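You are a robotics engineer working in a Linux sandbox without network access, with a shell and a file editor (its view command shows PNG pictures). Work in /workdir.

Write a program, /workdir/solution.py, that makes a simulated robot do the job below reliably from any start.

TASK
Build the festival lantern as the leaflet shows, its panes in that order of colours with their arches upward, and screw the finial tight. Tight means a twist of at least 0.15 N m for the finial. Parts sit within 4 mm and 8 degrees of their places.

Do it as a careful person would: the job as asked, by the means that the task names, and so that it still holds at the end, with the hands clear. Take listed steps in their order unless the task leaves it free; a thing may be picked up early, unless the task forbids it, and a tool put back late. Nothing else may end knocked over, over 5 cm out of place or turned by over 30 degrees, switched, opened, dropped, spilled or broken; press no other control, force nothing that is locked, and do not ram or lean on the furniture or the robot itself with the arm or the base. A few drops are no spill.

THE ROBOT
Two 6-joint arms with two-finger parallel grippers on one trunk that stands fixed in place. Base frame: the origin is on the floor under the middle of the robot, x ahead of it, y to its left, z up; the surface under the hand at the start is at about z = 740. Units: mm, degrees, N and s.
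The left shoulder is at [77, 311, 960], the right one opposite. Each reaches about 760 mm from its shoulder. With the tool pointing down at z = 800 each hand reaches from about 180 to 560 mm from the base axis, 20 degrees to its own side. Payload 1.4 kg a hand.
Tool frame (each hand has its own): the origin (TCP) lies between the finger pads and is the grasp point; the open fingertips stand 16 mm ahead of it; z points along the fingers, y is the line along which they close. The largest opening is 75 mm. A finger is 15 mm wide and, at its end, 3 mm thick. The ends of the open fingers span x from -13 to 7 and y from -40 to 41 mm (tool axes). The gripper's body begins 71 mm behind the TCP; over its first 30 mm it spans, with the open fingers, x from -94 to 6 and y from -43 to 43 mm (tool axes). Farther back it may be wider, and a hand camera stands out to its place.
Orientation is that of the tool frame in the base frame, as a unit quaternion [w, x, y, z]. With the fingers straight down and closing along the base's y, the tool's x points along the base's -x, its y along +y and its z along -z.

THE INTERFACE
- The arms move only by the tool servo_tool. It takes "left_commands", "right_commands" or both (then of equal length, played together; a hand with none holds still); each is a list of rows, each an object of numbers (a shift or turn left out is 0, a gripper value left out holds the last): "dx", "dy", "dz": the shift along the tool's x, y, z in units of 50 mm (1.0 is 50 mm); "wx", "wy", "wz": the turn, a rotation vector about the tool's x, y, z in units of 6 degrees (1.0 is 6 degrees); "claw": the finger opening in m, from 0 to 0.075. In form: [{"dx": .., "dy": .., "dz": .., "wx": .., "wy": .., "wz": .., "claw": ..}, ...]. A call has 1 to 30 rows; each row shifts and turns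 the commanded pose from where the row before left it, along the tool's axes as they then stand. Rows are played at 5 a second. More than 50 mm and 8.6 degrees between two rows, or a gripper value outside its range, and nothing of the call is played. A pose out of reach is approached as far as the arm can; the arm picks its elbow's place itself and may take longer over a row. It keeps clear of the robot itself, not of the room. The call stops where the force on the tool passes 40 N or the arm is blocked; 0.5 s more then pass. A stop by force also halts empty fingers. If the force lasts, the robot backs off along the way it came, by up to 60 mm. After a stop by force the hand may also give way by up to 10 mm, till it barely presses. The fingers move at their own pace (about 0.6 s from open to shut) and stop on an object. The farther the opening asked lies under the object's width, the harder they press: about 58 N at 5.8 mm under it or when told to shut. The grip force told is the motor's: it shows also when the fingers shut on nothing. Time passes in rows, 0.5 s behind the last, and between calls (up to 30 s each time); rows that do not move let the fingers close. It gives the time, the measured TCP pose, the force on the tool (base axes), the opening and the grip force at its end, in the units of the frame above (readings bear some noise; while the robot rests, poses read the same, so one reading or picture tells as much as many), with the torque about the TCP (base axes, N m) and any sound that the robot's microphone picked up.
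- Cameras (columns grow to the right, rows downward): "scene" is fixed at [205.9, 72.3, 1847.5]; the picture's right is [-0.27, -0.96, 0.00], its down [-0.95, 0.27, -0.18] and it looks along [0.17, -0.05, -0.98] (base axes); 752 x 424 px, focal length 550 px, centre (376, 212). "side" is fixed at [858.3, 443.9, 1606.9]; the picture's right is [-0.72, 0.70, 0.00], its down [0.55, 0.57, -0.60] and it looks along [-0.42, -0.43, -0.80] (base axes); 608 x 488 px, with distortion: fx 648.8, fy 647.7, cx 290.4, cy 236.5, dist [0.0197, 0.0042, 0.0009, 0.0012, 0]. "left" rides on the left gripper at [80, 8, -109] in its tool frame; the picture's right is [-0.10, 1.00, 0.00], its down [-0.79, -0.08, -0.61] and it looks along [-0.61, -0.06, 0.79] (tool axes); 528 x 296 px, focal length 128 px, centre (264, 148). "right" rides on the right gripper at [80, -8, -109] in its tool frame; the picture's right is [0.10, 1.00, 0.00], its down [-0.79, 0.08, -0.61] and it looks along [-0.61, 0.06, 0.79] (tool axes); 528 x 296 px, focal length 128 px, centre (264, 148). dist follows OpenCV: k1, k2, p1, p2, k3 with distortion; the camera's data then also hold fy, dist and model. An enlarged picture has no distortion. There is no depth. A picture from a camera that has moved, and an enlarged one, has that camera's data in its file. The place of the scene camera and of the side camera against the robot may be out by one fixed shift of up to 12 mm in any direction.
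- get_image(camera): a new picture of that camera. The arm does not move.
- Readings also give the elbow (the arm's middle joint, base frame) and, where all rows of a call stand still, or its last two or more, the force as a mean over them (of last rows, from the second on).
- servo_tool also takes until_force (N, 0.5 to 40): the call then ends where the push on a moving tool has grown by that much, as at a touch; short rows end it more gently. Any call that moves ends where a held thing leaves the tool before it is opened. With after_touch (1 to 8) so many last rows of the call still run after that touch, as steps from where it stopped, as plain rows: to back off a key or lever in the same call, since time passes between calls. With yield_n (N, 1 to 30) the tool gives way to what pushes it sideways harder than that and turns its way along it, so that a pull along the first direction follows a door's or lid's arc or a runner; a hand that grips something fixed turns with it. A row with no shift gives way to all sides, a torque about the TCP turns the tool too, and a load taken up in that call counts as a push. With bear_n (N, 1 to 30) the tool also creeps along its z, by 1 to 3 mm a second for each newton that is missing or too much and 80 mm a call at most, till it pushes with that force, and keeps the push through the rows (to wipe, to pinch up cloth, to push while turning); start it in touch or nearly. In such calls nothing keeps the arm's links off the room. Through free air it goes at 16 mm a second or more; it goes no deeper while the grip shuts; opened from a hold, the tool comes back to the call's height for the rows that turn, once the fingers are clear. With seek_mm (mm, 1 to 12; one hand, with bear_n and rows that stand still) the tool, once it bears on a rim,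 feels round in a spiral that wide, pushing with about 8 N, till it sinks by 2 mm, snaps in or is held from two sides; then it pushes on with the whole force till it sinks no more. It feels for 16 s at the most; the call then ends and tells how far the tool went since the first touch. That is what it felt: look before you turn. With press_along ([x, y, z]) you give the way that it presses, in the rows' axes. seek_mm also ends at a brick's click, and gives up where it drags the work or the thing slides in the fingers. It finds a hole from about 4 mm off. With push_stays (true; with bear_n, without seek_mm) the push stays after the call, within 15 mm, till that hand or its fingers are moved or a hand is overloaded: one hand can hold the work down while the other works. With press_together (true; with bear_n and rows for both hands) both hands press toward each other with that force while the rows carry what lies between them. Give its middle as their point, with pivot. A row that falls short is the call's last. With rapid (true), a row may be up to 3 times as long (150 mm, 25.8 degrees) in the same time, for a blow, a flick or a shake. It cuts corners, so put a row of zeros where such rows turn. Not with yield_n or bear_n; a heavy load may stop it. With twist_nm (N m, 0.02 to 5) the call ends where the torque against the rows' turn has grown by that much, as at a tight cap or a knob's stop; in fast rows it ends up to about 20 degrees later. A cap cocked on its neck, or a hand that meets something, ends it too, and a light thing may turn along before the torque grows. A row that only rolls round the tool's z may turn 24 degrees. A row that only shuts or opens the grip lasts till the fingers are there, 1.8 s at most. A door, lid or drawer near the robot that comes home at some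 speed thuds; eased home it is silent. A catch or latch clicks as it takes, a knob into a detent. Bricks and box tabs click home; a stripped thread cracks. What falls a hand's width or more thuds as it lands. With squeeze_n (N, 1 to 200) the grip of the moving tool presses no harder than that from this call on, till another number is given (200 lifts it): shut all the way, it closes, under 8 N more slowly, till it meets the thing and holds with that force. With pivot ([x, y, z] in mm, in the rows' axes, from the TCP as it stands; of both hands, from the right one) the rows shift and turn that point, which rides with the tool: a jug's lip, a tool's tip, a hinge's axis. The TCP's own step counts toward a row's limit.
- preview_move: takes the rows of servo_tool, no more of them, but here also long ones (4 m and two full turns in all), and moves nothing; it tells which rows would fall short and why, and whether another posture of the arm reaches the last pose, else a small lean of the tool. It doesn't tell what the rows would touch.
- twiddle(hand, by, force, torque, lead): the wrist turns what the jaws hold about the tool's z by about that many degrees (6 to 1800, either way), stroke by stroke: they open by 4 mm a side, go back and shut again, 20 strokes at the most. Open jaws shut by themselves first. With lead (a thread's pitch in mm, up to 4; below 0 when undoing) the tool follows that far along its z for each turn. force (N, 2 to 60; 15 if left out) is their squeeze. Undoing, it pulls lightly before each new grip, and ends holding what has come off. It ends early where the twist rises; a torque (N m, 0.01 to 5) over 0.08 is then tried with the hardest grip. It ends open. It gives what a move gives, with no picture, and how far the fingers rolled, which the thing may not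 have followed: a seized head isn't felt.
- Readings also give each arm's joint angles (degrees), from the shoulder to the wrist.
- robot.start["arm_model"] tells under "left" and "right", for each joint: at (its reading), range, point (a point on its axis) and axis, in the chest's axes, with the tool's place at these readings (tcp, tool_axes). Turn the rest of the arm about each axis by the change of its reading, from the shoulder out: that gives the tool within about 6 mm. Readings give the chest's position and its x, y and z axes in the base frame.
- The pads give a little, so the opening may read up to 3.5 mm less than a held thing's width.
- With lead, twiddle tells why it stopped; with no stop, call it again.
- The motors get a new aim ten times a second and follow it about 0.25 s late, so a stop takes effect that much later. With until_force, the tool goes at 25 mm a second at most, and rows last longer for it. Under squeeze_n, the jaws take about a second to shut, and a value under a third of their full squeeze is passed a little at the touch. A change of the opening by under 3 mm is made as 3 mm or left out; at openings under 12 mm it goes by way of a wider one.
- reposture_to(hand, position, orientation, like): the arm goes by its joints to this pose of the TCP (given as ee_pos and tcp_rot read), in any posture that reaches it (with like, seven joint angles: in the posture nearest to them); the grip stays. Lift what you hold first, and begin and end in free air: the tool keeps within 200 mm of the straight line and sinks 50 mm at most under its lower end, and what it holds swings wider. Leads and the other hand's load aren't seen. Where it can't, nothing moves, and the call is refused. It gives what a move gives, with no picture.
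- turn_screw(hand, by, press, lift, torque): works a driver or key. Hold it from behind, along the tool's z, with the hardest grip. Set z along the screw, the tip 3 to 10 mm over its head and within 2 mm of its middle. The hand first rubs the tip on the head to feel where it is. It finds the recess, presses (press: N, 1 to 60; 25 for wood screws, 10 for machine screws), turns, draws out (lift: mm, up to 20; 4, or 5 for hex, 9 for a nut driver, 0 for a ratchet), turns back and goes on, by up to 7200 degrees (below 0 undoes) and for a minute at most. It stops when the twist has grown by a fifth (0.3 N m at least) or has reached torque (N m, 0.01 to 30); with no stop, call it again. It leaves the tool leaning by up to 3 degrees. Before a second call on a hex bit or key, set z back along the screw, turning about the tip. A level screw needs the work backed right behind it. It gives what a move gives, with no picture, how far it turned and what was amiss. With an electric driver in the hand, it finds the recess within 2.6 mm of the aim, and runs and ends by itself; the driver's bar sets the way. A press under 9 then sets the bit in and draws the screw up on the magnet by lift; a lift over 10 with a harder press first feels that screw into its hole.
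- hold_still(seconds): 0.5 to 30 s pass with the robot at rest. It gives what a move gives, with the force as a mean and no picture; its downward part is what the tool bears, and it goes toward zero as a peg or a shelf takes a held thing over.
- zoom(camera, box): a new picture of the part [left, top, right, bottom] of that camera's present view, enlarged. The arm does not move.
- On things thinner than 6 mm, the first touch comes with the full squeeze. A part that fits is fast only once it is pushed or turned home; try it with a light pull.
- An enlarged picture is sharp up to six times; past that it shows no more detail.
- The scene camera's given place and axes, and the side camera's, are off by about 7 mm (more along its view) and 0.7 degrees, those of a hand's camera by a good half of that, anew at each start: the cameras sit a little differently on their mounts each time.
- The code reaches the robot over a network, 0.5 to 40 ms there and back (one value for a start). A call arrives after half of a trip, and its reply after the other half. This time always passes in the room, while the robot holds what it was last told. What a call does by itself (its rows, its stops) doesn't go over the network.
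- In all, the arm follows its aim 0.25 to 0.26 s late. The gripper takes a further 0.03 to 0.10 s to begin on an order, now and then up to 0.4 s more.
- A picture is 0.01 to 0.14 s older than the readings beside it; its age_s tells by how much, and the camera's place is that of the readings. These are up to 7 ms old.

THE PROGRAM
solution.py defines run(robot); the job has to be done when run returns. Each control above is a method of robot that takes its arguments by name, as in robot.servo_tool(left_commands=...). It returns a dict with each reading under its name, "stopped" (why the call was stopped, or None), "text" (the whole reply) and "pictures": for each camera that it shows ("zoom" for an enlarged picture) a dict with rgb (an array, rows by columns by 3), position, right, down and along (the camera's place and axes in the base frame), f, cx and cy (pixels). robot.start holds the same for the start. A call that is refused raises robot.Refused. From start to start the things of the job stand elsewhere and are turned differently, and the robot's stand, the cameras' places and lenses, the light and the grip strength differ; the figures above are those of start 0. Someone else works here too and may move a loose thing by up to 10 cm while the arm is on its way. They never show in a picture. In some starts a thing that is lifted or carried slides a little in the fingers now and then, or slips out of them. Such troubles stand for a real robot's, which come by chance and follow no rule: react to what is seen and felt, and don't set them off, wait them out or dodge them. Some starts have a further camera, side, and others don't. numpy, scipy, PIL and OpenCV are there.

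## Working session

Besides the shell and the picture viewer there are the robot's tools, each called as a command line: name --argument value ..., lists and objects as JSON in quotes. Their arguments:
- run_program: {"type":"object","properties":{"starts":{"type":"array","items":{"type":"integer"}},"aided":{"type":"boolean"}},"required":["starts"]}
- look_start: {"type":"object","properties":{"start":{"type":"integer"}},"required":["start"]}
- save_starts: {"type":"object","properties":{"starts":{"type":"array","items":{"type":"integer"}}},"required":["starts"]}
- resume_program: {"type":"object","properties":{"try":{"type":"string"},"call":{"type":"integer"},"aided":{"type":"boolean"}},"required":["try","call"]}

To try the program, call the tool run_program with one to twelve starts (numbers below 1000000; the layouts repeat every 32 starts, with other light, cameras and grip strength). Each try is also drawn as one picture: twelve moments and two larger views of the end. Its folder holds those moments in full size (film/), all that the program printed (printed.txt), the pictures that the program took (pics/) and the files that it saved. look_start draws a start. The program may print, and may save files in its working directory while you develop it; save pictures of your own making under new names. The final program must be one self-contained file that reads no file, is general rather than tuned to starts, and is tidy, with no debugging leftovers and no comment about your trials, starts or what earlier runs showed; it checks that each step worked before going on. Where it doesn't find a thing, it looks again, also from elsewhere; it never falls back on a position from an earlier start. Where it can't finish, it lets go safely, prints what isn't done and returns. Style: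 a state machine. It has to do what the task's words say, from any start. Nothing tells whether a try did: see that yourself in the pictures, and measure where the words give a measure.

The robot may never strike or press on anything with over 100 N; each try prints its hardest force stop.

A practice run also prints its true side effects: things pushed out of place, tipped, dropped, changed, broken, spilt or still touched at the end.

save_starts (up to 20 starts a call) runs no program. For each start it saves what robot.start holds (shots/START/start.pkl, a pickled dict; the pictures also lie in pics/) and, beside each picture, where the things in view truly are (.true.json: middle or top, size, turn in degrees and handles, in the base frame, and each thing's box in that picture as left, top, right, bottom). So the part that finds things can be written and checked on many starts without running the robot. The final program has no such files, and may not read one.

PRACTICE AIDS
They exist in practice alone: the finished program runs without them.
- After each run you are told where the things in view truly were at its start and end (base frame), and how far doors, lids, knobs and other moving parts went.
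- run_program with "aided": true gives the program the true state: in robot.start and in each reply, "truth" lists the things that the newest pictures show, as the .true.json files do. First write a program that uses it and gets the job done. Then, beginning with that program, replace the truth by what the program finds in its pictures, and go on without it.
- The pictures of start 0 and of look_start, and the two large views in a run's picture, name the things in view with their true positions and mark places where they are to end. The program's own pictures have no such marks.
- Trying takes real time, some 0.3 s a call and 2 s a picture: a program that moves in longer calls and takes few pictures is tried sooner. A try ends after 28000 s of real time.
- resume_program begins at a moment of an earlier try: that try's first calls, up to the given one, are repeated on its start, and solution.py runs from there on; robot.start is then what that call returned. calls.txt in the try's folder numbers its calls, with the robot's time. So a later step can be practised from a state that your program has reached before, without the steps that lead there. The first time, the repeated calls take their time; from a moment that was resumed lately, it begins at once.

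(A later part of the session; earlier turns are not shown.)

```bash
cd /workdir && sed -n 400,762p src/k_job.py
```

```text
        self.part.T, self.misfits = guise, 0
        return State.FETCH

    def fetch(self):
        arm, part, grip, self.hold = self.take.arm, self.part, self.take.grip, None
        self.employ(arm)
        near = arm.joints_for(shifted(self.take.tool, self.take.back))
        above = raised(arm, near, 40)
        self.travel(arm, near if above is None else above, self.take.opening)
        self.sight(part, 5 if part.steady else 3)
        take = self.take = self.restance(self.take, self.source(part))
        self.travel(arm, arm.joints_for(shifted(take.tool, take.back)))
        hold = take.offset @ grip.T
        self.sight(part, 1.5)
        for _ in range(6):
            arm.glide(part.world @ hold)
            self.sight(part, 1)
            off = to_step(inverse(part.world @ hold) @ arm.tool.T)
            if abs(off[1]) < 0.8 and norm(off[:3]) < 1.8:
                break
        if grip.scrape:
            arm.glide(shifted(part.world @ hold, -2.5 * UP), 4, False)
        arm.shut(grip.squeeze)
        if not arm.grips(grip.width):
            arm.open(take.opening)
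            arm.glide(shifted(arm.tool.T, take.back))
            raise Setback(f'the fingers have missed the {part.name}')
        part.T = part.T @ take.offset
        part.attach(arm.tool)
        part.T = part.pinched(part.T, inverse(grip.T))
        arm.load, part.steady, part.perched, part.known = part, False, False, False
        start = arm.tool.T
        for shift in take.way:
            arm.glide(shifted(start, shift), 5, shift is take.way[-1])
        self.watch()
        return State.CARRY

    def carry(self):
        put = self.put = self.restance(self.put, self.put.spot, self.holding())
        self.travel(self.arm, self.arm.joints_for(shifted(put.tool, put.way[-1])))
        if put.spot.parent:
            self.post_witness()
        self.watch()
        return State.FIT

    def fit(self):
        put, mouth = self.put, self.put.spot.mouth
        trial, leans = max(mouth - 4, 0), put.home.any()
        if put.spot.slot:
            self.steer(put.way[-1], 1.0)
        for _ in range(6):
            aside = next(self.asides) if mouth else 0
            sight = unit((self.part.world - self.arm.eye.body.world)[:3, 3] * [1, 1, 0])
            self.steer(put.way[0] + aside * sight, 0.9 if put.spot.parent or mouth else 3)
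            if not mouth:
                break
            if leans:
                self.arm.shut(self.LOOSE_HOLD)
            self.bring(trial * UP + aside * sight, False)
            if self.lift() < (trial + mouth) / 2 + 0.4:
                break
        else:
            self.misfits += 1
            raise Setback(f'the {self.part.name} does not go in')
        if leans:
            self.bring(put.home + 5 * UP, False)
        if self.part.name == 'pillar' and mouth:
            self.bring(-0.7 * UP, False, self.SEAT_PUSH)
        else:
            self.bring(put.home - 1.8 * UP * (put.seat[2, 3] < 50), False)
        if mouth and not leans and self.lift() > 2.8:
            self.misfits += 1
            raise Setback(f'the {self.part.name} does not go home')
        return State.RELEASE

    def straighten(self):
        """Stands a seated pillar upright, for one that is let go leaning rocks and may jump from its socket."""
        arm, part, seat = self.arm, self.part, self.put.seat[:3, 3]
        for k in range(7):
            held = carry(part.world, 70 * UP)
            part.attach(None)
            part.T = pose(seat, swing_onto(part.T[:3, 2], held - seat) @ part.T[:3, :3])
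            self.observe(arm, part.centre, part.radius + 10, {part: part.doubt((0.25, 0.25, 0.15), 2, 0.1, np.zeros(3))}, wobble=2)
            away = unit((seat - arm.eye.body.world[:3, 3]) * [1, 1, 0])
            axis, rotation = unit(part.T[:3, 2] + self.SEEMING_LEAN * away), part.T[:3, :3]
            part.attach(arm.tool)
            if angle_between(axis, UP) < 0.4 + 0.07 * k:
                break
            arm.glide(pose(seat - 0.7 * UP, swing_onto(axis, UP) @ rotation) @ inverse(part.T), 4, False, self.SEAT_PUSH)

    def sway(self):
        """How far the roof stands off the middle of the base."""
        ring = next(part for part in self.room.parts if part.name == 'ring')
        return (ring.world - self.room.base.world)[:3, 3] * [1, 1, 0]

    def unsway(self):
        """Moves the hand till it no longer holds the roof aside, which makes the pillars lean."""
        for _ in range(5):
            if norm(self.sway()) < 1.8:
                break
            self.arm.glide(shifted(self.arm.tool.T, -self.sway()), 4, False)
            self.watch(2) if self.arm.load else self.watch_roof()

    def release(self):
        arm, part, put = self.arm, self.part, self.put
        if part.name == 'finial' and put.spot is self.step.spot:
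            return State.THREAD
        if part.name == 'pillar' and put.spot.mouth:
            self.straighten()
        if put.seat[2, 3] > 50:
            self.unsway()
        arm.load = None
        part.attach(None)
        part.T = put.spot.nearest(part)
        arm.open(put.opening)
        arm.glide(shifted(arm.tool.T, put.back), 8)
        return State.CHECK

    def check(self):
        part, spot = self.part, self.put.spot
        self.setbacks += 0.5 * (spot is not self.step.spot)
        if not spot.mouth:
            return State.EXAMINE
        views, match = self.observe(self.arm, part.centre, part.radius + 20, {part: part.doubt((1, 1, 2), 4)}, wobble=3)
        if not (borne_out(part, match, views[1:], self.scene(part)) and spot.holds(part)):
            part.T = spot.world
            self.take_stock(views[0])
            raise Setback(f'the {part.name} does not sit in its place')
        self.book(spot)
        return State.CHOOSE

    def stroke(self, angles, push=0.0, free=False):
        """Swings the hand through these angles about the lantern's axis, ending with this push."""
        centre = self.room.base.world[:3, 3] * [1, 1, 0] + self.part.world[2, 3] * UP + self.trim
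        way = self.arm.joints_for(np.array([spun(angle, centre) @ self.hold for angle in angles]))
        self.arm.follow(list(way), free=free, push=push)
        self.angle = angles[-1]

    def swing(self, goal, push=0.0, free=False):
        self.stroke(np.linspace(self.angle, goal, math.ceil(abs(goal - self.angle) / 6 + 0.01) + 1)[1:], push, free)

    def watch_roof(self):
        """Looks at the finial on its stud, and at how the roof is swayed and twisted. Tells whether the finial shows."""
        finial = self.part
        dome, ring = finial.parent, finial.parent.parent
        finial.T = pose(finial.T[2, 3] * UP)
        parts = {finial: finial.doubt((0.3, 0.3, 0.8), 0.5), dome: dome.doubt((0.4, 0.4, 0.1), 0.1),
                 ring: ring.doubt((1.2, 1.2, 0.1), 0.1, 2.5)}
        return self.observe(self.arm, finial.world[:3, 3] - 15 * UP, 60, parts, wobble=2)[1].shows(finial)

    def centre_roof(self):
        """Looks, and trims the hand's way so that it does not hold the roof aside."""
        self.watch_roof()
        self.trim = self.trim - 0.6 * self.sway()

    def twist(self):
        """How far the roof is turned against the base."""
        return wrap(heading(self.part.parent.parent.T[:3, 0]), 60)

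    def ease(self):
        """Lets the roof come back to the middle and square, takes the push off and opens the fingers."""
        for _ in range(6):
            if self.twist() > -2.5:
                break
            self.swing(self.angle + min(5, -self.twist()), self.arm.push)
            self.centre_roof()
        self.trim = np.zeros(3)
        for _ in range(4):
            self.stroke([self.angle] * math.ceil(self.arm.push / 3 + 1))
            self.centre_roof()
            if norm(self.sway()) < 2.2:
                break
        self.arm.open(STROKE_OPENING)
        self.trim = np.zeros(3)

    def thread(self):
        """Starts the thread, in the grip that has brought the finial."""
        arm, part, dome = self.arm, self.part, self.put.spot.parent
        self.park(self.partner(arm))
        self.hold = pose(rotation=swing_onto(part.world[:3, 2], UP) @ part.world[:3, :3]) @ inverse(part.T)
        self.angle, self.trim = 0.0, (dome.world - self.room.base.world)[:3, 3] * [1, 1, 0]
        low, high = swing_range(self.room, arm, self.put.seat[:3, 3], self.hold, self.LIGHT_PUSH)
        self.stroke([0, 0], self.LIGHT_PUSH / 2)
        self.swing(np.clip(low + 60, 0, high), self.LIGHT_PUSH / 2)
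        self.swing(low, self.LIGHT_PUSH)
        self.stroke([low] * 2)
        return State.TUG

    def tug(self):
        """Tries with a light pull whether the finial has caught the thread, for then the dome comes along."""
        arm, part, dome = self.arm, self.part, self.put.spot.parent
        self.post_witness()
        self.observe(arm, dome.centre, 70, {dome: dome.doubt((2, 2, 0.1), 0.1), part: part.doubt_in_hand(1.5)}, wobble=3)
        start, seated = arm.tool.T, dome.T
        for pull in (5, 9):
            arm.glide(shifted(start, pull * UP), 4, False)
            self.observe(arm, dome.centre, 70, {dome: dome.doubt((1, 1, 3), 1)}, True, 2)
            rise, dome.T = dome.T[2, 3] - seated[2, 3], seated
            if rise > 0.4 * pull:
                break
        else:
            self.hold, self.misfits = None, self.misfits + 1
            raise Setback('the finial has not caught the thread')
        arm.glide(start, 4, False)
        arm.load, self.heights, self.dragged = None, [], False
        part.attach(dome)
        self.watch_roof()
        self.unsway()
        arm.open(STROKE_OPENING)
        return State.REACH

    def reach(self):
        """Brings the hand that has the longest stroke to the finial."""
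        self.step_back()
        arms = [self.arm, self.partner(self.arm)]
        arm, self.hold, *self.ends = best_strokes(self.room, arms, self.part.world[:3, 3], self.FIRM_PUSH)
        self.employ(arm)
        self.angle, self.trim = 0.0, np.zeros(3)
        T = pose(self.part.world[:3, 3]) @ self.hold
        self.travel(arm, arm.joints_for(shifted(T, 36 * unit(0.5 * UP - T[:3, 2]))), STROKE_OPENING)
        self.observe(arm, self.part.centre, 60, wobble=3)
        if not self.watch_roof():
            self.part.attach(None)
            raise Setback('the finial is not on its stud')
        arm.glide(pose(self.part.world[:3, 3]) @ self.hold)
        return State.REGRIP

    def step_back(self):
        """Takes the open hand away from the finial."""
        T = self.arm.tool.T
        if norm(T[:3, 3] - self.part.centre) < 30:
            self.arm.glide(shifted(T, 32 * unit(0.5 * UP - T[:3, 2])))

    def regrip(self):
        arm, part = self.arm, self.part
        if len(self.heights) > 50:
            return State.GIVE_UP
        self.swing(self.ends[1], free=True)
        for _ in range(4):
            if not self.watch_roof():
                raise Setback('the finial is not to be seen')
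            goal = spun(self.angle, part.world[:3, 3]) @ self.hold
            if apart(arm.tool.T, goal)[0] < 1.8:
                break
            arm.glide(goal)
        self.heights.append(part.T[2, 3])
        down = self.dragged and np.mean(self.heights[-2:]) < self.SEATED + 1.5
        stalled = len(self.heights) > 7 and np.mean(self.heights[-7:-4]) - np.mean(self.heights[-3:]) < 0.4
        arm.shut(45 if down or stalled else 25)
        if not arm.grips(self.put.grip.width):
            raise Setback('the fingers have missed the finial')
        return State.TIGHTEN if down or stalled else State.RUN_DOWN

    def run_down(self):
        self.stroke([self.angle] * 2, self.LIGHT_PUSH)
        self.swing(self.ends[0], self.LIGHT_PUSH)
        self.centre_roof()
        self.dragged = self.twist() < -2
        self.ease()
        return State.REGRIP

    def tighten(self):
        arm, torques = self.arm, [0.0]
        for push in np.linspace(0, self.FIRM_PUSH, 4)[1:]:
            self.stroke([self.angle] * 3, push)
            self.centre_roof()
        while self.angle > self.ends[0] and min(torques[-2:]) < self.TIGHT:
            self.swing(max(self.angle - (12 if torques[-1] < 0.15 else 6), self.ends[0]), self.FIRM_PUSH)
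            self.centre_roof()
            torques.append(arm.twist_about(self.part.world[:3, 3]) * (self.twist() < -1.5))
        self.ease()
        if min(torques[-2:]) < self.TIGHT:
            return State.REGRIP
        print(f'The finial is tight: {np.mean(torques[-2:]):.2f} N m.')
        self.step_back()
        self.step.part = self.part
        return State.CHOOSE

    def recover(self):
        arm, part = self.arm, self.part
        if not self.steps:
            return State.SURVEY
        if not arm or not part:
            return State.CHOOSE
        self.room.mishaps.append(arm.tool.T)
        if part.name == 'finial' and part.rides_on(self.room.base):
            arm.follow([arm.joints] * 4, free=False)
            arm.open(STROKE_OPENING)
            return State.REACH
        if arm.load and not arm.grips(self.put.grip.width):
            arm.load = self.hold = None
            part.attach(None)
            self.robot.hold_still(seconds=2)
            seats = [each.seat for each in (self.put, self.take) if norm((part.T - each.seat)[:2, 3]) < 12]
            part.T = seats[0] if seats else part.resting(part.centre, part.T[:3, :3])
            return State.EXAMINE if seats else State.SEARCH
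        if not arm.load:
            return State.EXAMINE
        if self.hold is not None:
            return State.TUG
        off = part.world[:3, 3] - self.put.seat[:3, 3]
        if norm(off[:2]) < 10 + norm(self.put.home) and off[2] < self.put.way[-1][2]:
            start = shifted(arm.tool.T, -off[2] * UP)
            with contextlib.suppress(Setback):
                for shift in self.put.way:
                    arm.glide(shifted(start, shift), 5, False)
        if self.put.home.any():
            arm.shut(self.put.grip.squeeze)
        return State.PLAN

    def search(self):
        """Looks for the part all over the table."""
        self.locate(self.part, self.overview())
        return State.EXAMINE

    def nudge(self):
        """Pushes a part that no hand can take to where one can."""
        part = self.part
        nudge = None if part.steady else Planner(self.room, self.arms, part).best_nudge()
        if not nudge:
            raise Setback(f'no hand can bring the {part.name} to its place')
        arm, start, shift, outcome = nudge
        back = 32 * unit(UP - start[:3, 2])
        self.employ(arm)
        arm.shut(15)
        self.travel(arm, arm.joints_for(shifted(start, back)))
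        self.sight(part, 1.5)
        arm.glide(shifted(start, 4 * UP))
        self.observe(arm, part.centre, part.radius + 25)
        arm.glide(start, 4, False)
        arm.glide(shifted(start, shift), 5, False)
        part.T = outcome
        arm.glide(shifted(arm.tool.T, back - 5 * unit(shift)))
        self.setbacks += 1
        return State.EXAMINE

    def give_up(self):
        """Sets down what the hand holds."""
        arm = self.arm
        if arm and arm.load:
            planner = Planner(self.room, self.arms, self.part)
            put = next(filter(None, (planner.stance(arm, self.holding(), rest) for rest in planner.rests())), None)
            with contextlib.suppress(Setback):
                if put:
                    self.travel(arm, arm.joints_for(shifted(put.tool, put.way[-1])))
            arm.play([shifted(arm.aim, -10 * k * UP) for k in range(1, 30)], until_force=6)
            arm.load = None
            self.part.attach(None)
        if arm:
            arm.open(min(arm.gap + 14, 75))
            arm.glide(shifted(arm.tool.T, 30 * unit(UP - arm.tool.T[:3, 2])))
        return State.FINISH

    def finish(self):
        missing = [step.name for step in self.steps if step.part is None] if self.steps else ['the whole lantern']
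        print('Not done: ' + ', '.join(missing) if missing else 'The lantern is built.')
        for arm in self.arms:
            self.park(arm)
        return State.END


def run(robot):
    Job(robot).run()
```

```bash
cd /workdir && cat src/g_find.py
```

```text
# ---------------------------------------------------------------------------- finding things

UPRIGHT, UPSIDE_DOWN, LYING = np.eye(3), turn([180, 0, 0]), turn([0, 90, 0])
RESTS = {   # the ways each part can lie on even ground
    'holder': [UPRIGHT, UPSIDE_DOWN, LYING], 'candle': [UPRIGHT, LYING], 'pillar': [LYING, UPRIGHT],
    'ring': [UPRIGHT, UPSIDE_DOWN], 'dome': [UPRIGHT, turn([0, 140, 0])], 'bead': [UPRIGHT, LYING, UPSIDE_DOWN],
    'finial': [UPRIGHT, LYING, turn([0, 121, 0])], **{colour: [LYING] for colour in PANE_COLOURS},
}
DIRECTIONS = np.array([polar(math.sqrt(1 - z * z), 137.508 * k, z) for k, z in enumerate(np.linspace(-0.993, 0.993, 140))])
RANDOM = np.random.default_rng(0)


class Part(Body):
    """A loose part. Its origin is in the middle of its underside."""

    def __init__(self, name, T=None, steady=False):
        super().__init__(name, SOLIDS[name], T)
        self.steady = steady    # in a stand or in the lantern, so that it can serve as a landmark
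        self.known = steady     # seen from near by since it last came to rest
        self.perched = False    # not lying as it would on even ground
        self.middle = self.solids[0].middle
        self.skin = np.concatenate([solid.skin(3.0) for solid in self.solids])
        self.radius = np.linalg.norm(self.skin - self.middle, axis=1).max()
        self.corners = self.skin[np.unique((self.skin @ DIRECTIONS.T).argmax(0))]
        self.half_width = self.skin[:, 1].max()
        self.blur = 0.35 / self.half_width
        self.flip = pose(2 * self.middle, UPSIDE_DOWN)  # changes its two ends over

    @property
    def centre(self):
        return carry(self.world, self.middle)

    @property
    def berth(self):
        """What a hand keeps clear of: its skin, but more round a pillar in the lantern, which jumps out at a touch."""
        return self.skin + 1.5 * unit(self.skin * [1, 1, 0]) * (self.name == 'pillar' and self.parent is not None)

    def doubt(self, shift, tilt, spin=None, about=None):
        """A covariance of its pose, for shifts along the world's axes and turns about its middle or another point."""
        frame = pose(self.middle if about is None else about, self.world[:3, :3].T)
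        return scatter(frame, np.r_[np.broadcast_to(shift, 3), tilt, tilt, tilt if spin is None else spin])

    def doubt_in_hand(self, slide):
        """A covariance of its pose between two finger pads, where it can slide up or down and pivot."""
        play = 0.2 * slide
        return self.doubt((0, 0, slide), 0) + scatter(inverse(self.T) @ PADS, [play, 0.2, play, 0.3, 1.6 * slide, 0.3])

    def height_over_ground(self, T):
        points = carry(T, self.skin)
        return float((points[:, 2] - ground(points)).min())

    def slide_from(self, T):
        """How far its ends lie from where they would at another pose."""
        ends = [np.zeros(3), 2 * self.middle]
        return float(np.linalg.norm(carry(self.T, ends) - carry(T, ends), axis=1).max())

    def alike(self, A, B):
        """Whether it lies about the same way at two poses."""
        across = abs(A[:3, 0] @ B[:3, 0]) if self.name in PANE_COLOURS else 1.0
        return norm(carry(A - B, self.middle)) < 7 and min(A[:3, 2] @ B[:3, 2], across) > 0.94

    @staticmethod
    def pinched(T, nominal):
        """The pose nearest to T that flat pads allow a part which they could hold at a nominal pose; in the tool's frame."""
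        nominal = inverse(PADS) @ nominal
        return PADS @ from_step(to_step(inverse(PADS) @ T @ inverse(nominal)) * [1, 0, 1, 0, 1, 0]) @ nominal

    def level(self, within):
        """Sets it exactly as it would rest if it lies nearly so on even ground, and tells whether it does."""
        axis, points = self.T[:3, 2], carry(self.T, self.skin)
        if np.ptp(ground(points[points[:, 2] < points[:, 2].min() + 0.4 * self.radius])) > 0:
            return False
        for rest in sorted(RESTS[self.name], key=lambda rest: abs(math.acos(rest[2, 2]) - math.acos(np.clip(axis[2], -1, 1)))):
            goal = np.r_[unit(axis[:2]) * norm(rest[:2, 2]), rest[2, 2]]
            rotation = swing_onto(axis, goal) @ self.T[:3, :3]
            if self.name in PANE_COLOURS:
                rotation = swing_onto(rotation[:, 1], rotation[:, 1] * [1, 1, 0]) @ rotation
            if norm(turn_vector(rotation @ self.T[:3, :3].T)) < within:
                self.T = pose(self.centre - rotation @ self.middle, rotation)
                return True
        return False

    def guises(self):
        """Its pose, and for the bead and the ring also the one with its two ends changed over; the more upright first."""
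        poses = [self.T] + [self.T @ self.flip] * (self.name in ('bead', 'ring'))
        return [T for T in poses if T[2, 2] > max(each[2, 2] for each in poses) - 1]

    def land(self, eye):
        """Shifts it along the line of sight till it rests on the ground, for pictures tell little of distance."""
        sight = unit(self.centre - eye)
        self.T = shifted(self.T, sight * np.clip(self.height_over_ground(self.T) / max(-sight[2], 0.5), -8, 8))

    def resting(self, place, rotation):
        """Its pose on the ground with its middle over this place, leaning on the mat's edge where it would."""
        beyond = np.r_[MAT_LOW - place[:2], place[:2] - MAT_HIGH]
        axis = [(0, -1, 0), (1, 0, 0), (0, 1, 0), (-1, 0, 0)][beyond.argmax()]
        poses = []
        for lean in (0, 5, 9, 14, 19, 25) if -3 < beyond.max() < self.radius else (0,):
            leaning = turn(np.multiply(axis, lean)) @ rotation
            T = pose(np.r_[place[:2], 0] - leaning @ self.middle, leaning)
            poses.append(shifted(T, -self.height_over_ground(T) * UP))
        return min(poses, key=lambda T: carry(T, self.middle)[2])


def ground(points):
    """The height of the table, the mat or the lantern's base under each point."""
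    flat = np.asarray(points)[..., :2]
    on_base = (np.abs(flat @ np.array([polar(1, angle)[:2] for angle in (0, 60, 120)]).T) < 76).all(-1)
    return np.where(on_base, FLOOR_Z, np.where(((flat > MAT_LOW) & (flat < MAT_HIGH)).all(-1), 0.0, TABLE_Z))


def find_board(view, height):
    """The board's pose in the frame of the view's camera, from the outline of its blue mat at about this height."""
    cell = 6.0
    x, y = np.mgrid[0:1000:cell, -900:900:cell]
    pixels = view.project(np.stack([x, y, np.full_like(x, height)], -1))
    blue = np.tanh(likelihood(view.colour(pixels), MATERIAL['mat']) - 1.0) * view.inside(pixels)
    best = (-np.inf, None)
    for yaw in range(-30, 31, 2):
        around = np.mgrid[-50:51, -90:91].transpose(1, 2, 0) * cell @ turn([0, 0, yaw])[:2, :2]
        beyond = np.maximum(MAT_LOW - around, around - MAT_HIGH).max(-1)
        shape = np.where(beyond < 0, 1.0, -1.0) * (np.abs(beyond) < 40)
        score = cv2.filter2D(blue.astype(np.float32), -1, shape.astype(np.float32), borderType=cv2.BORDER_CONSTANT)
        i = np.unravel_index(score.argmax(), score.shape)
        best = max(best, (score[i], spun(yaw, (x[i], y[i], height))), key=lambda pair: pair[0])
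    return best[1]


def find_leaflet(view):
    """The leaflet's pose, from its pale lower outline against the table."""
    outline = np.concatenate([np.linspace(a, b, 30) for a, b in (LEAFLET[:2], LEAFLET[[1, 2]], LEAFLET[[0, 3]])])
    outline = outline[outline[:, 2] < 200]
    inward = 7 * np.where(outline[:, 2:] == 0, unit(LEAFLET[3] - LEAFLET[0]), -np.sign(outline * [0, 1, 0]))
    places = np.mgrid[130:280:5, -150:151:6, TABLE_Z:TABLE_Z + 1].reshape(3, -1).T
    best = (-np.inf, None)
    for yaw in range(-22, 23, 2):
        pixels = [view.project(places[:, None] + carry(spun(yaw), outline + side * inward)) for side in (1, -1)]
        inner, outer = (np.tanh((view.colour(each) @ [-1, 1, 0] + 0.44) / 0.08) for each in pixels)
        score = ((inner - outer) * view.inside(pixels[0]) * view.inside(pixels[1])).sum(1)
        best = max(best, (score.max(), spun(yaw, places[score.argmax()])), key=lambda pair: pair[0])
    return best[1]


def window(view, centre, radius, cells):
    """A square grid of pixels over what lies within a radius of a point, and the size in mm of one of its cells there."""
    far = max(carry(inverse(view.camera.world), centre)[2], radius)
    middle = view.project(centre)
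    half = radius * view.f / far * math.hypot(1, norm(middle - view.centre) / view.f)
    steps = np.linspace(-half, half, cells)
    return middle + np.stack(np.meshgrid(steps, steps), -1), 2 * half / (cells - 1) * far / view.f


def evidence(views, part, others, cells=72):
    """How much of a part's area in the views (in mm²) looks like it rather than like what lies behind; and that area."""
    good = area = 0.0
    for view in views:
        pixels, cell = window(view, part.centre, 1.12 * part.radius, cells)
        pixels = pixels[view.inside(pixels)]
        depth, material, _ = view.cast([part], pixels)
        pixels, material, depth = (each[np.isfinite(depth)] for each in (pixels, material, depth))
        behind_depth, behind, _ = view.cast(others, pixels)
        shows = (depth < behind_depth) & (KIN[material] != KIN[behind])
        if shows.any():
            good += float(testimony(view.colour(pixels[shows][None])[0], material[shows], behind[shows]).sum()) * cell ** 2
            area += int(shows.sum()) * cell ** 2
    return good, area


def borne_out(part, match, views, others):
    """Whether the views show a part where a match has put it: by its edges, or by fewer of them and its colours."""
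    if match.shows(part):
        return True
    good, area = evidence(views, part, others)
    return match.support(part)[1] > 0.2 and good > 0.6 * max(area, 50.0)


def belied(part, view, others):
    """Whether a view shows the background where it ought to show a part."""
    sight = part.centre - view.camera.world[:3, 3]
    if part.name in PANE_COLOURS and abs(unit(sight) @ part.world[:3, 0]) < 0.4:    # glare takes its colour away
        return False
    good, area = evidence([view], part, others, 40)
    return area > max(700.0, 120 * (norm(sight) / view.f) ** 2) and good < (0 if part.name == 'pillar' else -0.3) * area


def blame(view, scene, marks, suspects):
    """Moves that one of some bodies, each with how far it may be off, by which the marks fit a view best; or none."""
    def fit():
        slack = {body: np.multiply(doubt, 0.04) for body, doubt in suspects.items()}
        return Match([view], scene, slack, [4], marks).support()[0], [body.T for body in suspects]

    def restore(poses):
        for body, T in zip(suspects, poses):
            body.T = T

    start = [body.T for body in suspects]
    outcomes = [(1.1 * fit()[0] + 5, start)]
    for body, doubt in suspects.items():
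        restore(start)
        Match([view], scene, {body: doubt}, [24, 16, 10, 6, 4], marks)
        outcomes.append(fit())
    restore(max(outcomes, key=lambda outcome: outcome[0])[1])


def likely_places(view, part, others):
    """Places on the table where a view has the part's colours and the other models do not explain them."""
    cell = 3.0
    x, y = np.mgrid[-240:340:cell, -700:480:cell]
    points = np.stack([x, y, ground(np.stack([x, y], -1)) + 8.0], -1)
    pixels = view.project(points)
    shows = view.inside(pixels)
    if not shows.any():
        return []
    behind, colour = view.cast(others, pixels[shows])[1], view.colour(pixels)[shows]
    materials = {int(material) for solid in part.solids for material in solid.material} - {MATERIAL['finger'], MATERIAL['bore']}
    gain = np.zeros(x.shape, np.float32)
    gain[shows] = np.max([testimony(colour, material, behind) for material in materials], 0) * (behind != MATERIAL['other'])
    spot, around = (cv2.GaussianBlur(np.maximum(gain, 0), (0, 0), size * part.radius / cell) for size in (0.45, 1.3))
    gain = spot - around
    places = []
    while len(places) < 4 and gain.max() > 0.03:
        i = np.unravel_index(gain.argmax(), gain.shape)
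        places.append((float(gain[i]), view, points[i]))
        gain[np.hypot(x - x[i], y - y[i]) < 1.3 * part.radius] = 0
    return places


@functools.cache
def aspects(name):
    """For each of the DIRECTIONS: points that show on a part from there, their materials, and the area that they cover."""
    part, found = Part(name), []
    square = 2 * (np.outer(np.arange(2500) + 0.5, [0.7548777, 0.5698403]) % 1) - 1
    for direction in DIRECTIONS:
        eye = part.middle + 600 * direction
        rays = unit(part.middle + part.radius * square @ swing_onto(UP, direction)[:, :2].T - eye)
        depth, material, _ = cast([part], eye, rays)
        hits = np.flatnonzero(np.isfinite(depth))
        i = np.resize(hits, 96)
        found.append((eye + depth[i, None] * rays[i], material[i], 4 * part.radius ** 2 * len(hits) / len(rays)))
    return [np.array(each) for each in zip(*found)]


class Clues:
    """How far the colours round a place in a view speak for each material of a part, rather than for the other things."""

    CELLS = 120

    def __init__(self, view, part, others, place, reach):
        self.view, self.part, self.eye = view, part, view.camera.world[:3, 3]
        self.far = norm(place - self.eye)
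        pixels, _ = window(view, place, reach, self.CELLS)
        self.corner, self.cell = pixels[0, 0], pixels[0, 1, 0] - pixels[0, 0, 0]
        self.depth, behind = (each.reshape(self.CELLS, -1) for each in view.cast(others, pixels.reshape(-1, 2))[:2])
        colour, shows = view.colour(pixels), view.inside(pixels)
        shows[[0, -1]] = shows[:, [0, -1]] = False
        self.votes = np.zeros((len(MATERIAL), self.CELLS, self.CELLS))
        for material in np.unique(aspects(part.name)[1]):
            self.votes[material] = cv2.GaussianBlur(testimony(colour, material, behind), (0, 0), 0.6) * shows

    def score(self, poses):
        """For each of many poses, the area (in mm²) that speaks for it less the area that speaks against it."""
        points, materials, areas = aspects(self.part.name)
        eyes = np.einsum('nji,nj->ni', poses[:, :3, :3], self.eye - poses[:, :3, 3]) - self.part.middle
        k = (eyes @ DIRECTIONS.T).argmax(1)
        points = carry_each(poses, points[k])
        column, row = np.clip(np.rint((self.view.project(points) - self.corner) / self.cell), 0, self.CELLS - 1).astype(int).T
        shows = np.linalg.norm(points - self.eye, axis=2) < self.depth[row.T, column.T] + 2
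        return (self.votes[materials[k], row.T, column.T] * shows).mean(1) * areas[k] * self.far ** 2 / (eyes ** 2).sum(1)


def varied(poses, doubt, count):
    """So many poses at random round each of these, with this covariance."""
    steps = RANDOM.multivariate_normal(np.zeros(6), doubt, len(poses) * count)
    return np.repeat(poses, count, 0) @ poses_of(steps[:, :3], turns_of(steps[:, 3:]))


def heights(part, poses):
    """How high a part is over the ground at each of many poses."""
    corners = carry_each(poses, part.corners)
    return (corners[..., 2] - ground(corners)).min(1)


def climb(clues, part, poses, doubt, flips=False):
    """Varies the most promising of many poses till they suit the clues. Gives the best few that differ, with their scores."""
    def scores(poses):
        height = heights(part, poses) * (part.parent is None)
        afloat = np.maximum(height, 0) * (len(clues) > 1)
        poses[:, 2, 3] += afloat - height
        return sum(each.score(poses) for each in clues) / len(clues) * (1 - np.minimum(afloat, 12) / 120)

    score = scores(poses)
    for k, share in enumerate(np.geomspace(1, 0.1, 14)):
        best = np.argsort(-score)[:64]
        poses = poses[best]
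        if flips and k == 6:
            poses[40:] = poses[:24] @ part.flip
        tries = varied(poses, share ** 2 * doubt, 12)
        tries[::12] = poses
        score = scores(tries).reshape(-1, 12)
        poses, score = tries[12 * np.arange(len(poses)) + score.argmax(1)], score.max(1)
    found = []
    for i in np.argsort(-score)[:40]:
        if score[i] > 0.7 * score.max() > 0 and not any(part.alike(poses[i], T) for _, T in found):
            found.append((float(score[i]), poses[i]))
    return found[:5]


def likely_poses(views, part, others, place, spread, guesses=()):
    """The poses, with their scores, in which a part may rest within spread of a place; then the best for each rest."""
    def strewn(rotations):
        poses = poses_of(place + RANDOM.normal(0, spread / 2, (len(rotations), 3)) - rotations @ part.middle, rotations)
        poses[:, 2, 3] -= heights(part, poses)
        return poses

    clues = [Clues(view, part, others, place, part.radius + 1.3 * spread) for view in views]
    rests, shift = RESTS[part.name], 1.5 + part.radius / 18
    level = [strewn(turns_of(RANDOM.uniform(0, 360, (700, 1)) * UP) @ rest) for rest in rests]
    doubt = scatter(pose(part.middle), [shift] * 3 + [10] * 3)
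    poses = level + [strewn(Rotation.from_quat(RANDOM.normal(size=(1500, 4))).as_matrix())]
    poses += [guesses, varied(np.array(guesses), doubt, 200)] if len(guesses) else []
    found = climb(clues, part, np.concatenate(poses), doubt, True)
    for rest, poses in zip(rests, level) if len(views) > 1 else ():
        best = climb(clues, part, poses, scatter(pose(part.middle, rest.T), [shift, shift, 0.01, 0.01, 0.01, 10]))[:1]
        found += [each for each in best if not any(part.alike(each[1], T) for _, T in found)]
    return found


def settle(views, part, others, loose=()):
    """Matches a resting part to views, freely and then as on even ground. Keeps the better; gives how well it is borne out."""
    def match(shift, tilt, searches):
        if len(views) == 1:
            part.land(views[0].camera.world[:3, 3])
        free = {part: part.doubt(shift, tilt, 8), **{view.camera: [0.5, 0.5, 0.5, 0.1, 0.1, 0.1] for view in loose}}
        return Match(views, others + [part], free, searches, [part] + others[:4] * bool(loose), 3.0)

    def score(match):
        (good, area), edges = evidence(views, part, others, 110), match.support(part, 2.0)[1]
        least = max(0.35 * area, min(0.25 * part.radius, 0.6 * part.half_width) * part.radius)
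        unusual = part.name == 'holder' and part.T[2, 2] < 0.8
        return good * math.sqrt(edges) * (good > least and edges > 0.35) * (0.8 if unusual else 1.0)

    match((3, 3, 2), 6, [10, 7])
    best = (score(match((2, 2, 1.5), 5, [5, 4])), part.T, True)
    if part.level(45 if len(views) == 1 else 8) and (len(views) == 1 or abs(part.height_over_ground(part.T)) < 4):
        match((2, 2, 0.5), 0.2, [7, 5])
        best = max(best, (1.12 * score(match((1, 1, 0.3), 0.2, [4])), part.T, False), key=lambda each: each[0])
    return best


def keep_best(part, candidates, others):
    """Gives a part the best of some poses, each with the views that suggest it. Tells whether any is borne out."""
    best = (0.0, part.T, part.perched)
    for views, part.T in candidates:
        best = max(best, settle(views, part, others, views[1:]), key=lambda each: each[0])
    _, part.T, part.perched = best
    part.T = part.guises()[0]
    return best[0] > 0


def find_near(views, part, others, guesses=()):
    """Works out how a part rests near where it is thought to be, from views of that place. Tells whether it is there."""
    poses = likely_poses(views, part, others, part.centre, 22, [part.T, *guesses])
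    return keep_best(part, [(views, T) for T in [part.T] + [T for _, T in poses]], others)


def find_part(views, part, others, ruled_out=()):
    """Searches views of the table for a part, except at some places. Sets its pose and tells whether it was found."""
    places, poses = list(ruled_out), []
    for _, _, place in sorted((each for view in views for each in likely_places(view, part, others)), key=lambda each: -each[0]):
        if len(places) < 6 + len(ruled_out) and all(norm((place - other)[:2]) > 0.6 * part.radius for other in places):
            places.append(place)
            view = min(views, key=lambda view: np.abs(view.project(place) / view.size - 0.5).max())
            poses += [(score, [view], T) for score, T in likely_poses([view], part, others, place, 0.3 * part.radius + 4)[:3]]
    return keep_best(part, [each[1:] for each in sorted(poses, key=lambda each: -each[0])[:8]], others)


def find_in_hand(views, part, others, before):
    """Works out how a part has slid in the fingers since it had a pose there. Tells whether the views bear that out."""
    hand, guesses = part.parent.world, [part.T]
    poses = varied(np.array([hand @ before]), part.doubt_in_hand(9), 1500)
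    clues = [Clues(view, part, others, part.centre, part.radius + 25) for view in views]
    guesses += [part.pinched(inverse(hand) @ T, before) for _, T in climb(clues, part, poses, part.doubt_in_hand(3))]
    guesses += [part.T @ part.flip] * (part.name == 'pillar')
    best = (0.0, guesses[0])
    for T in guesses:
        part.T = T
        count, edges = Match(views, others + [part], {part: part.doubt_in_hand(3)}, [11, 7, 4], [part]).support(within=2.0)
        good, area = evidence(views, part, others)
        if good > 0.35 * area and edges > 0.4 and count > 10:
            best = max(best, (good * edges * (1.15 if T is guesses[0] else 1), part.T), key=lambda pair: pair[0])
    part.T = best[1]
    return best[0] > 0
```

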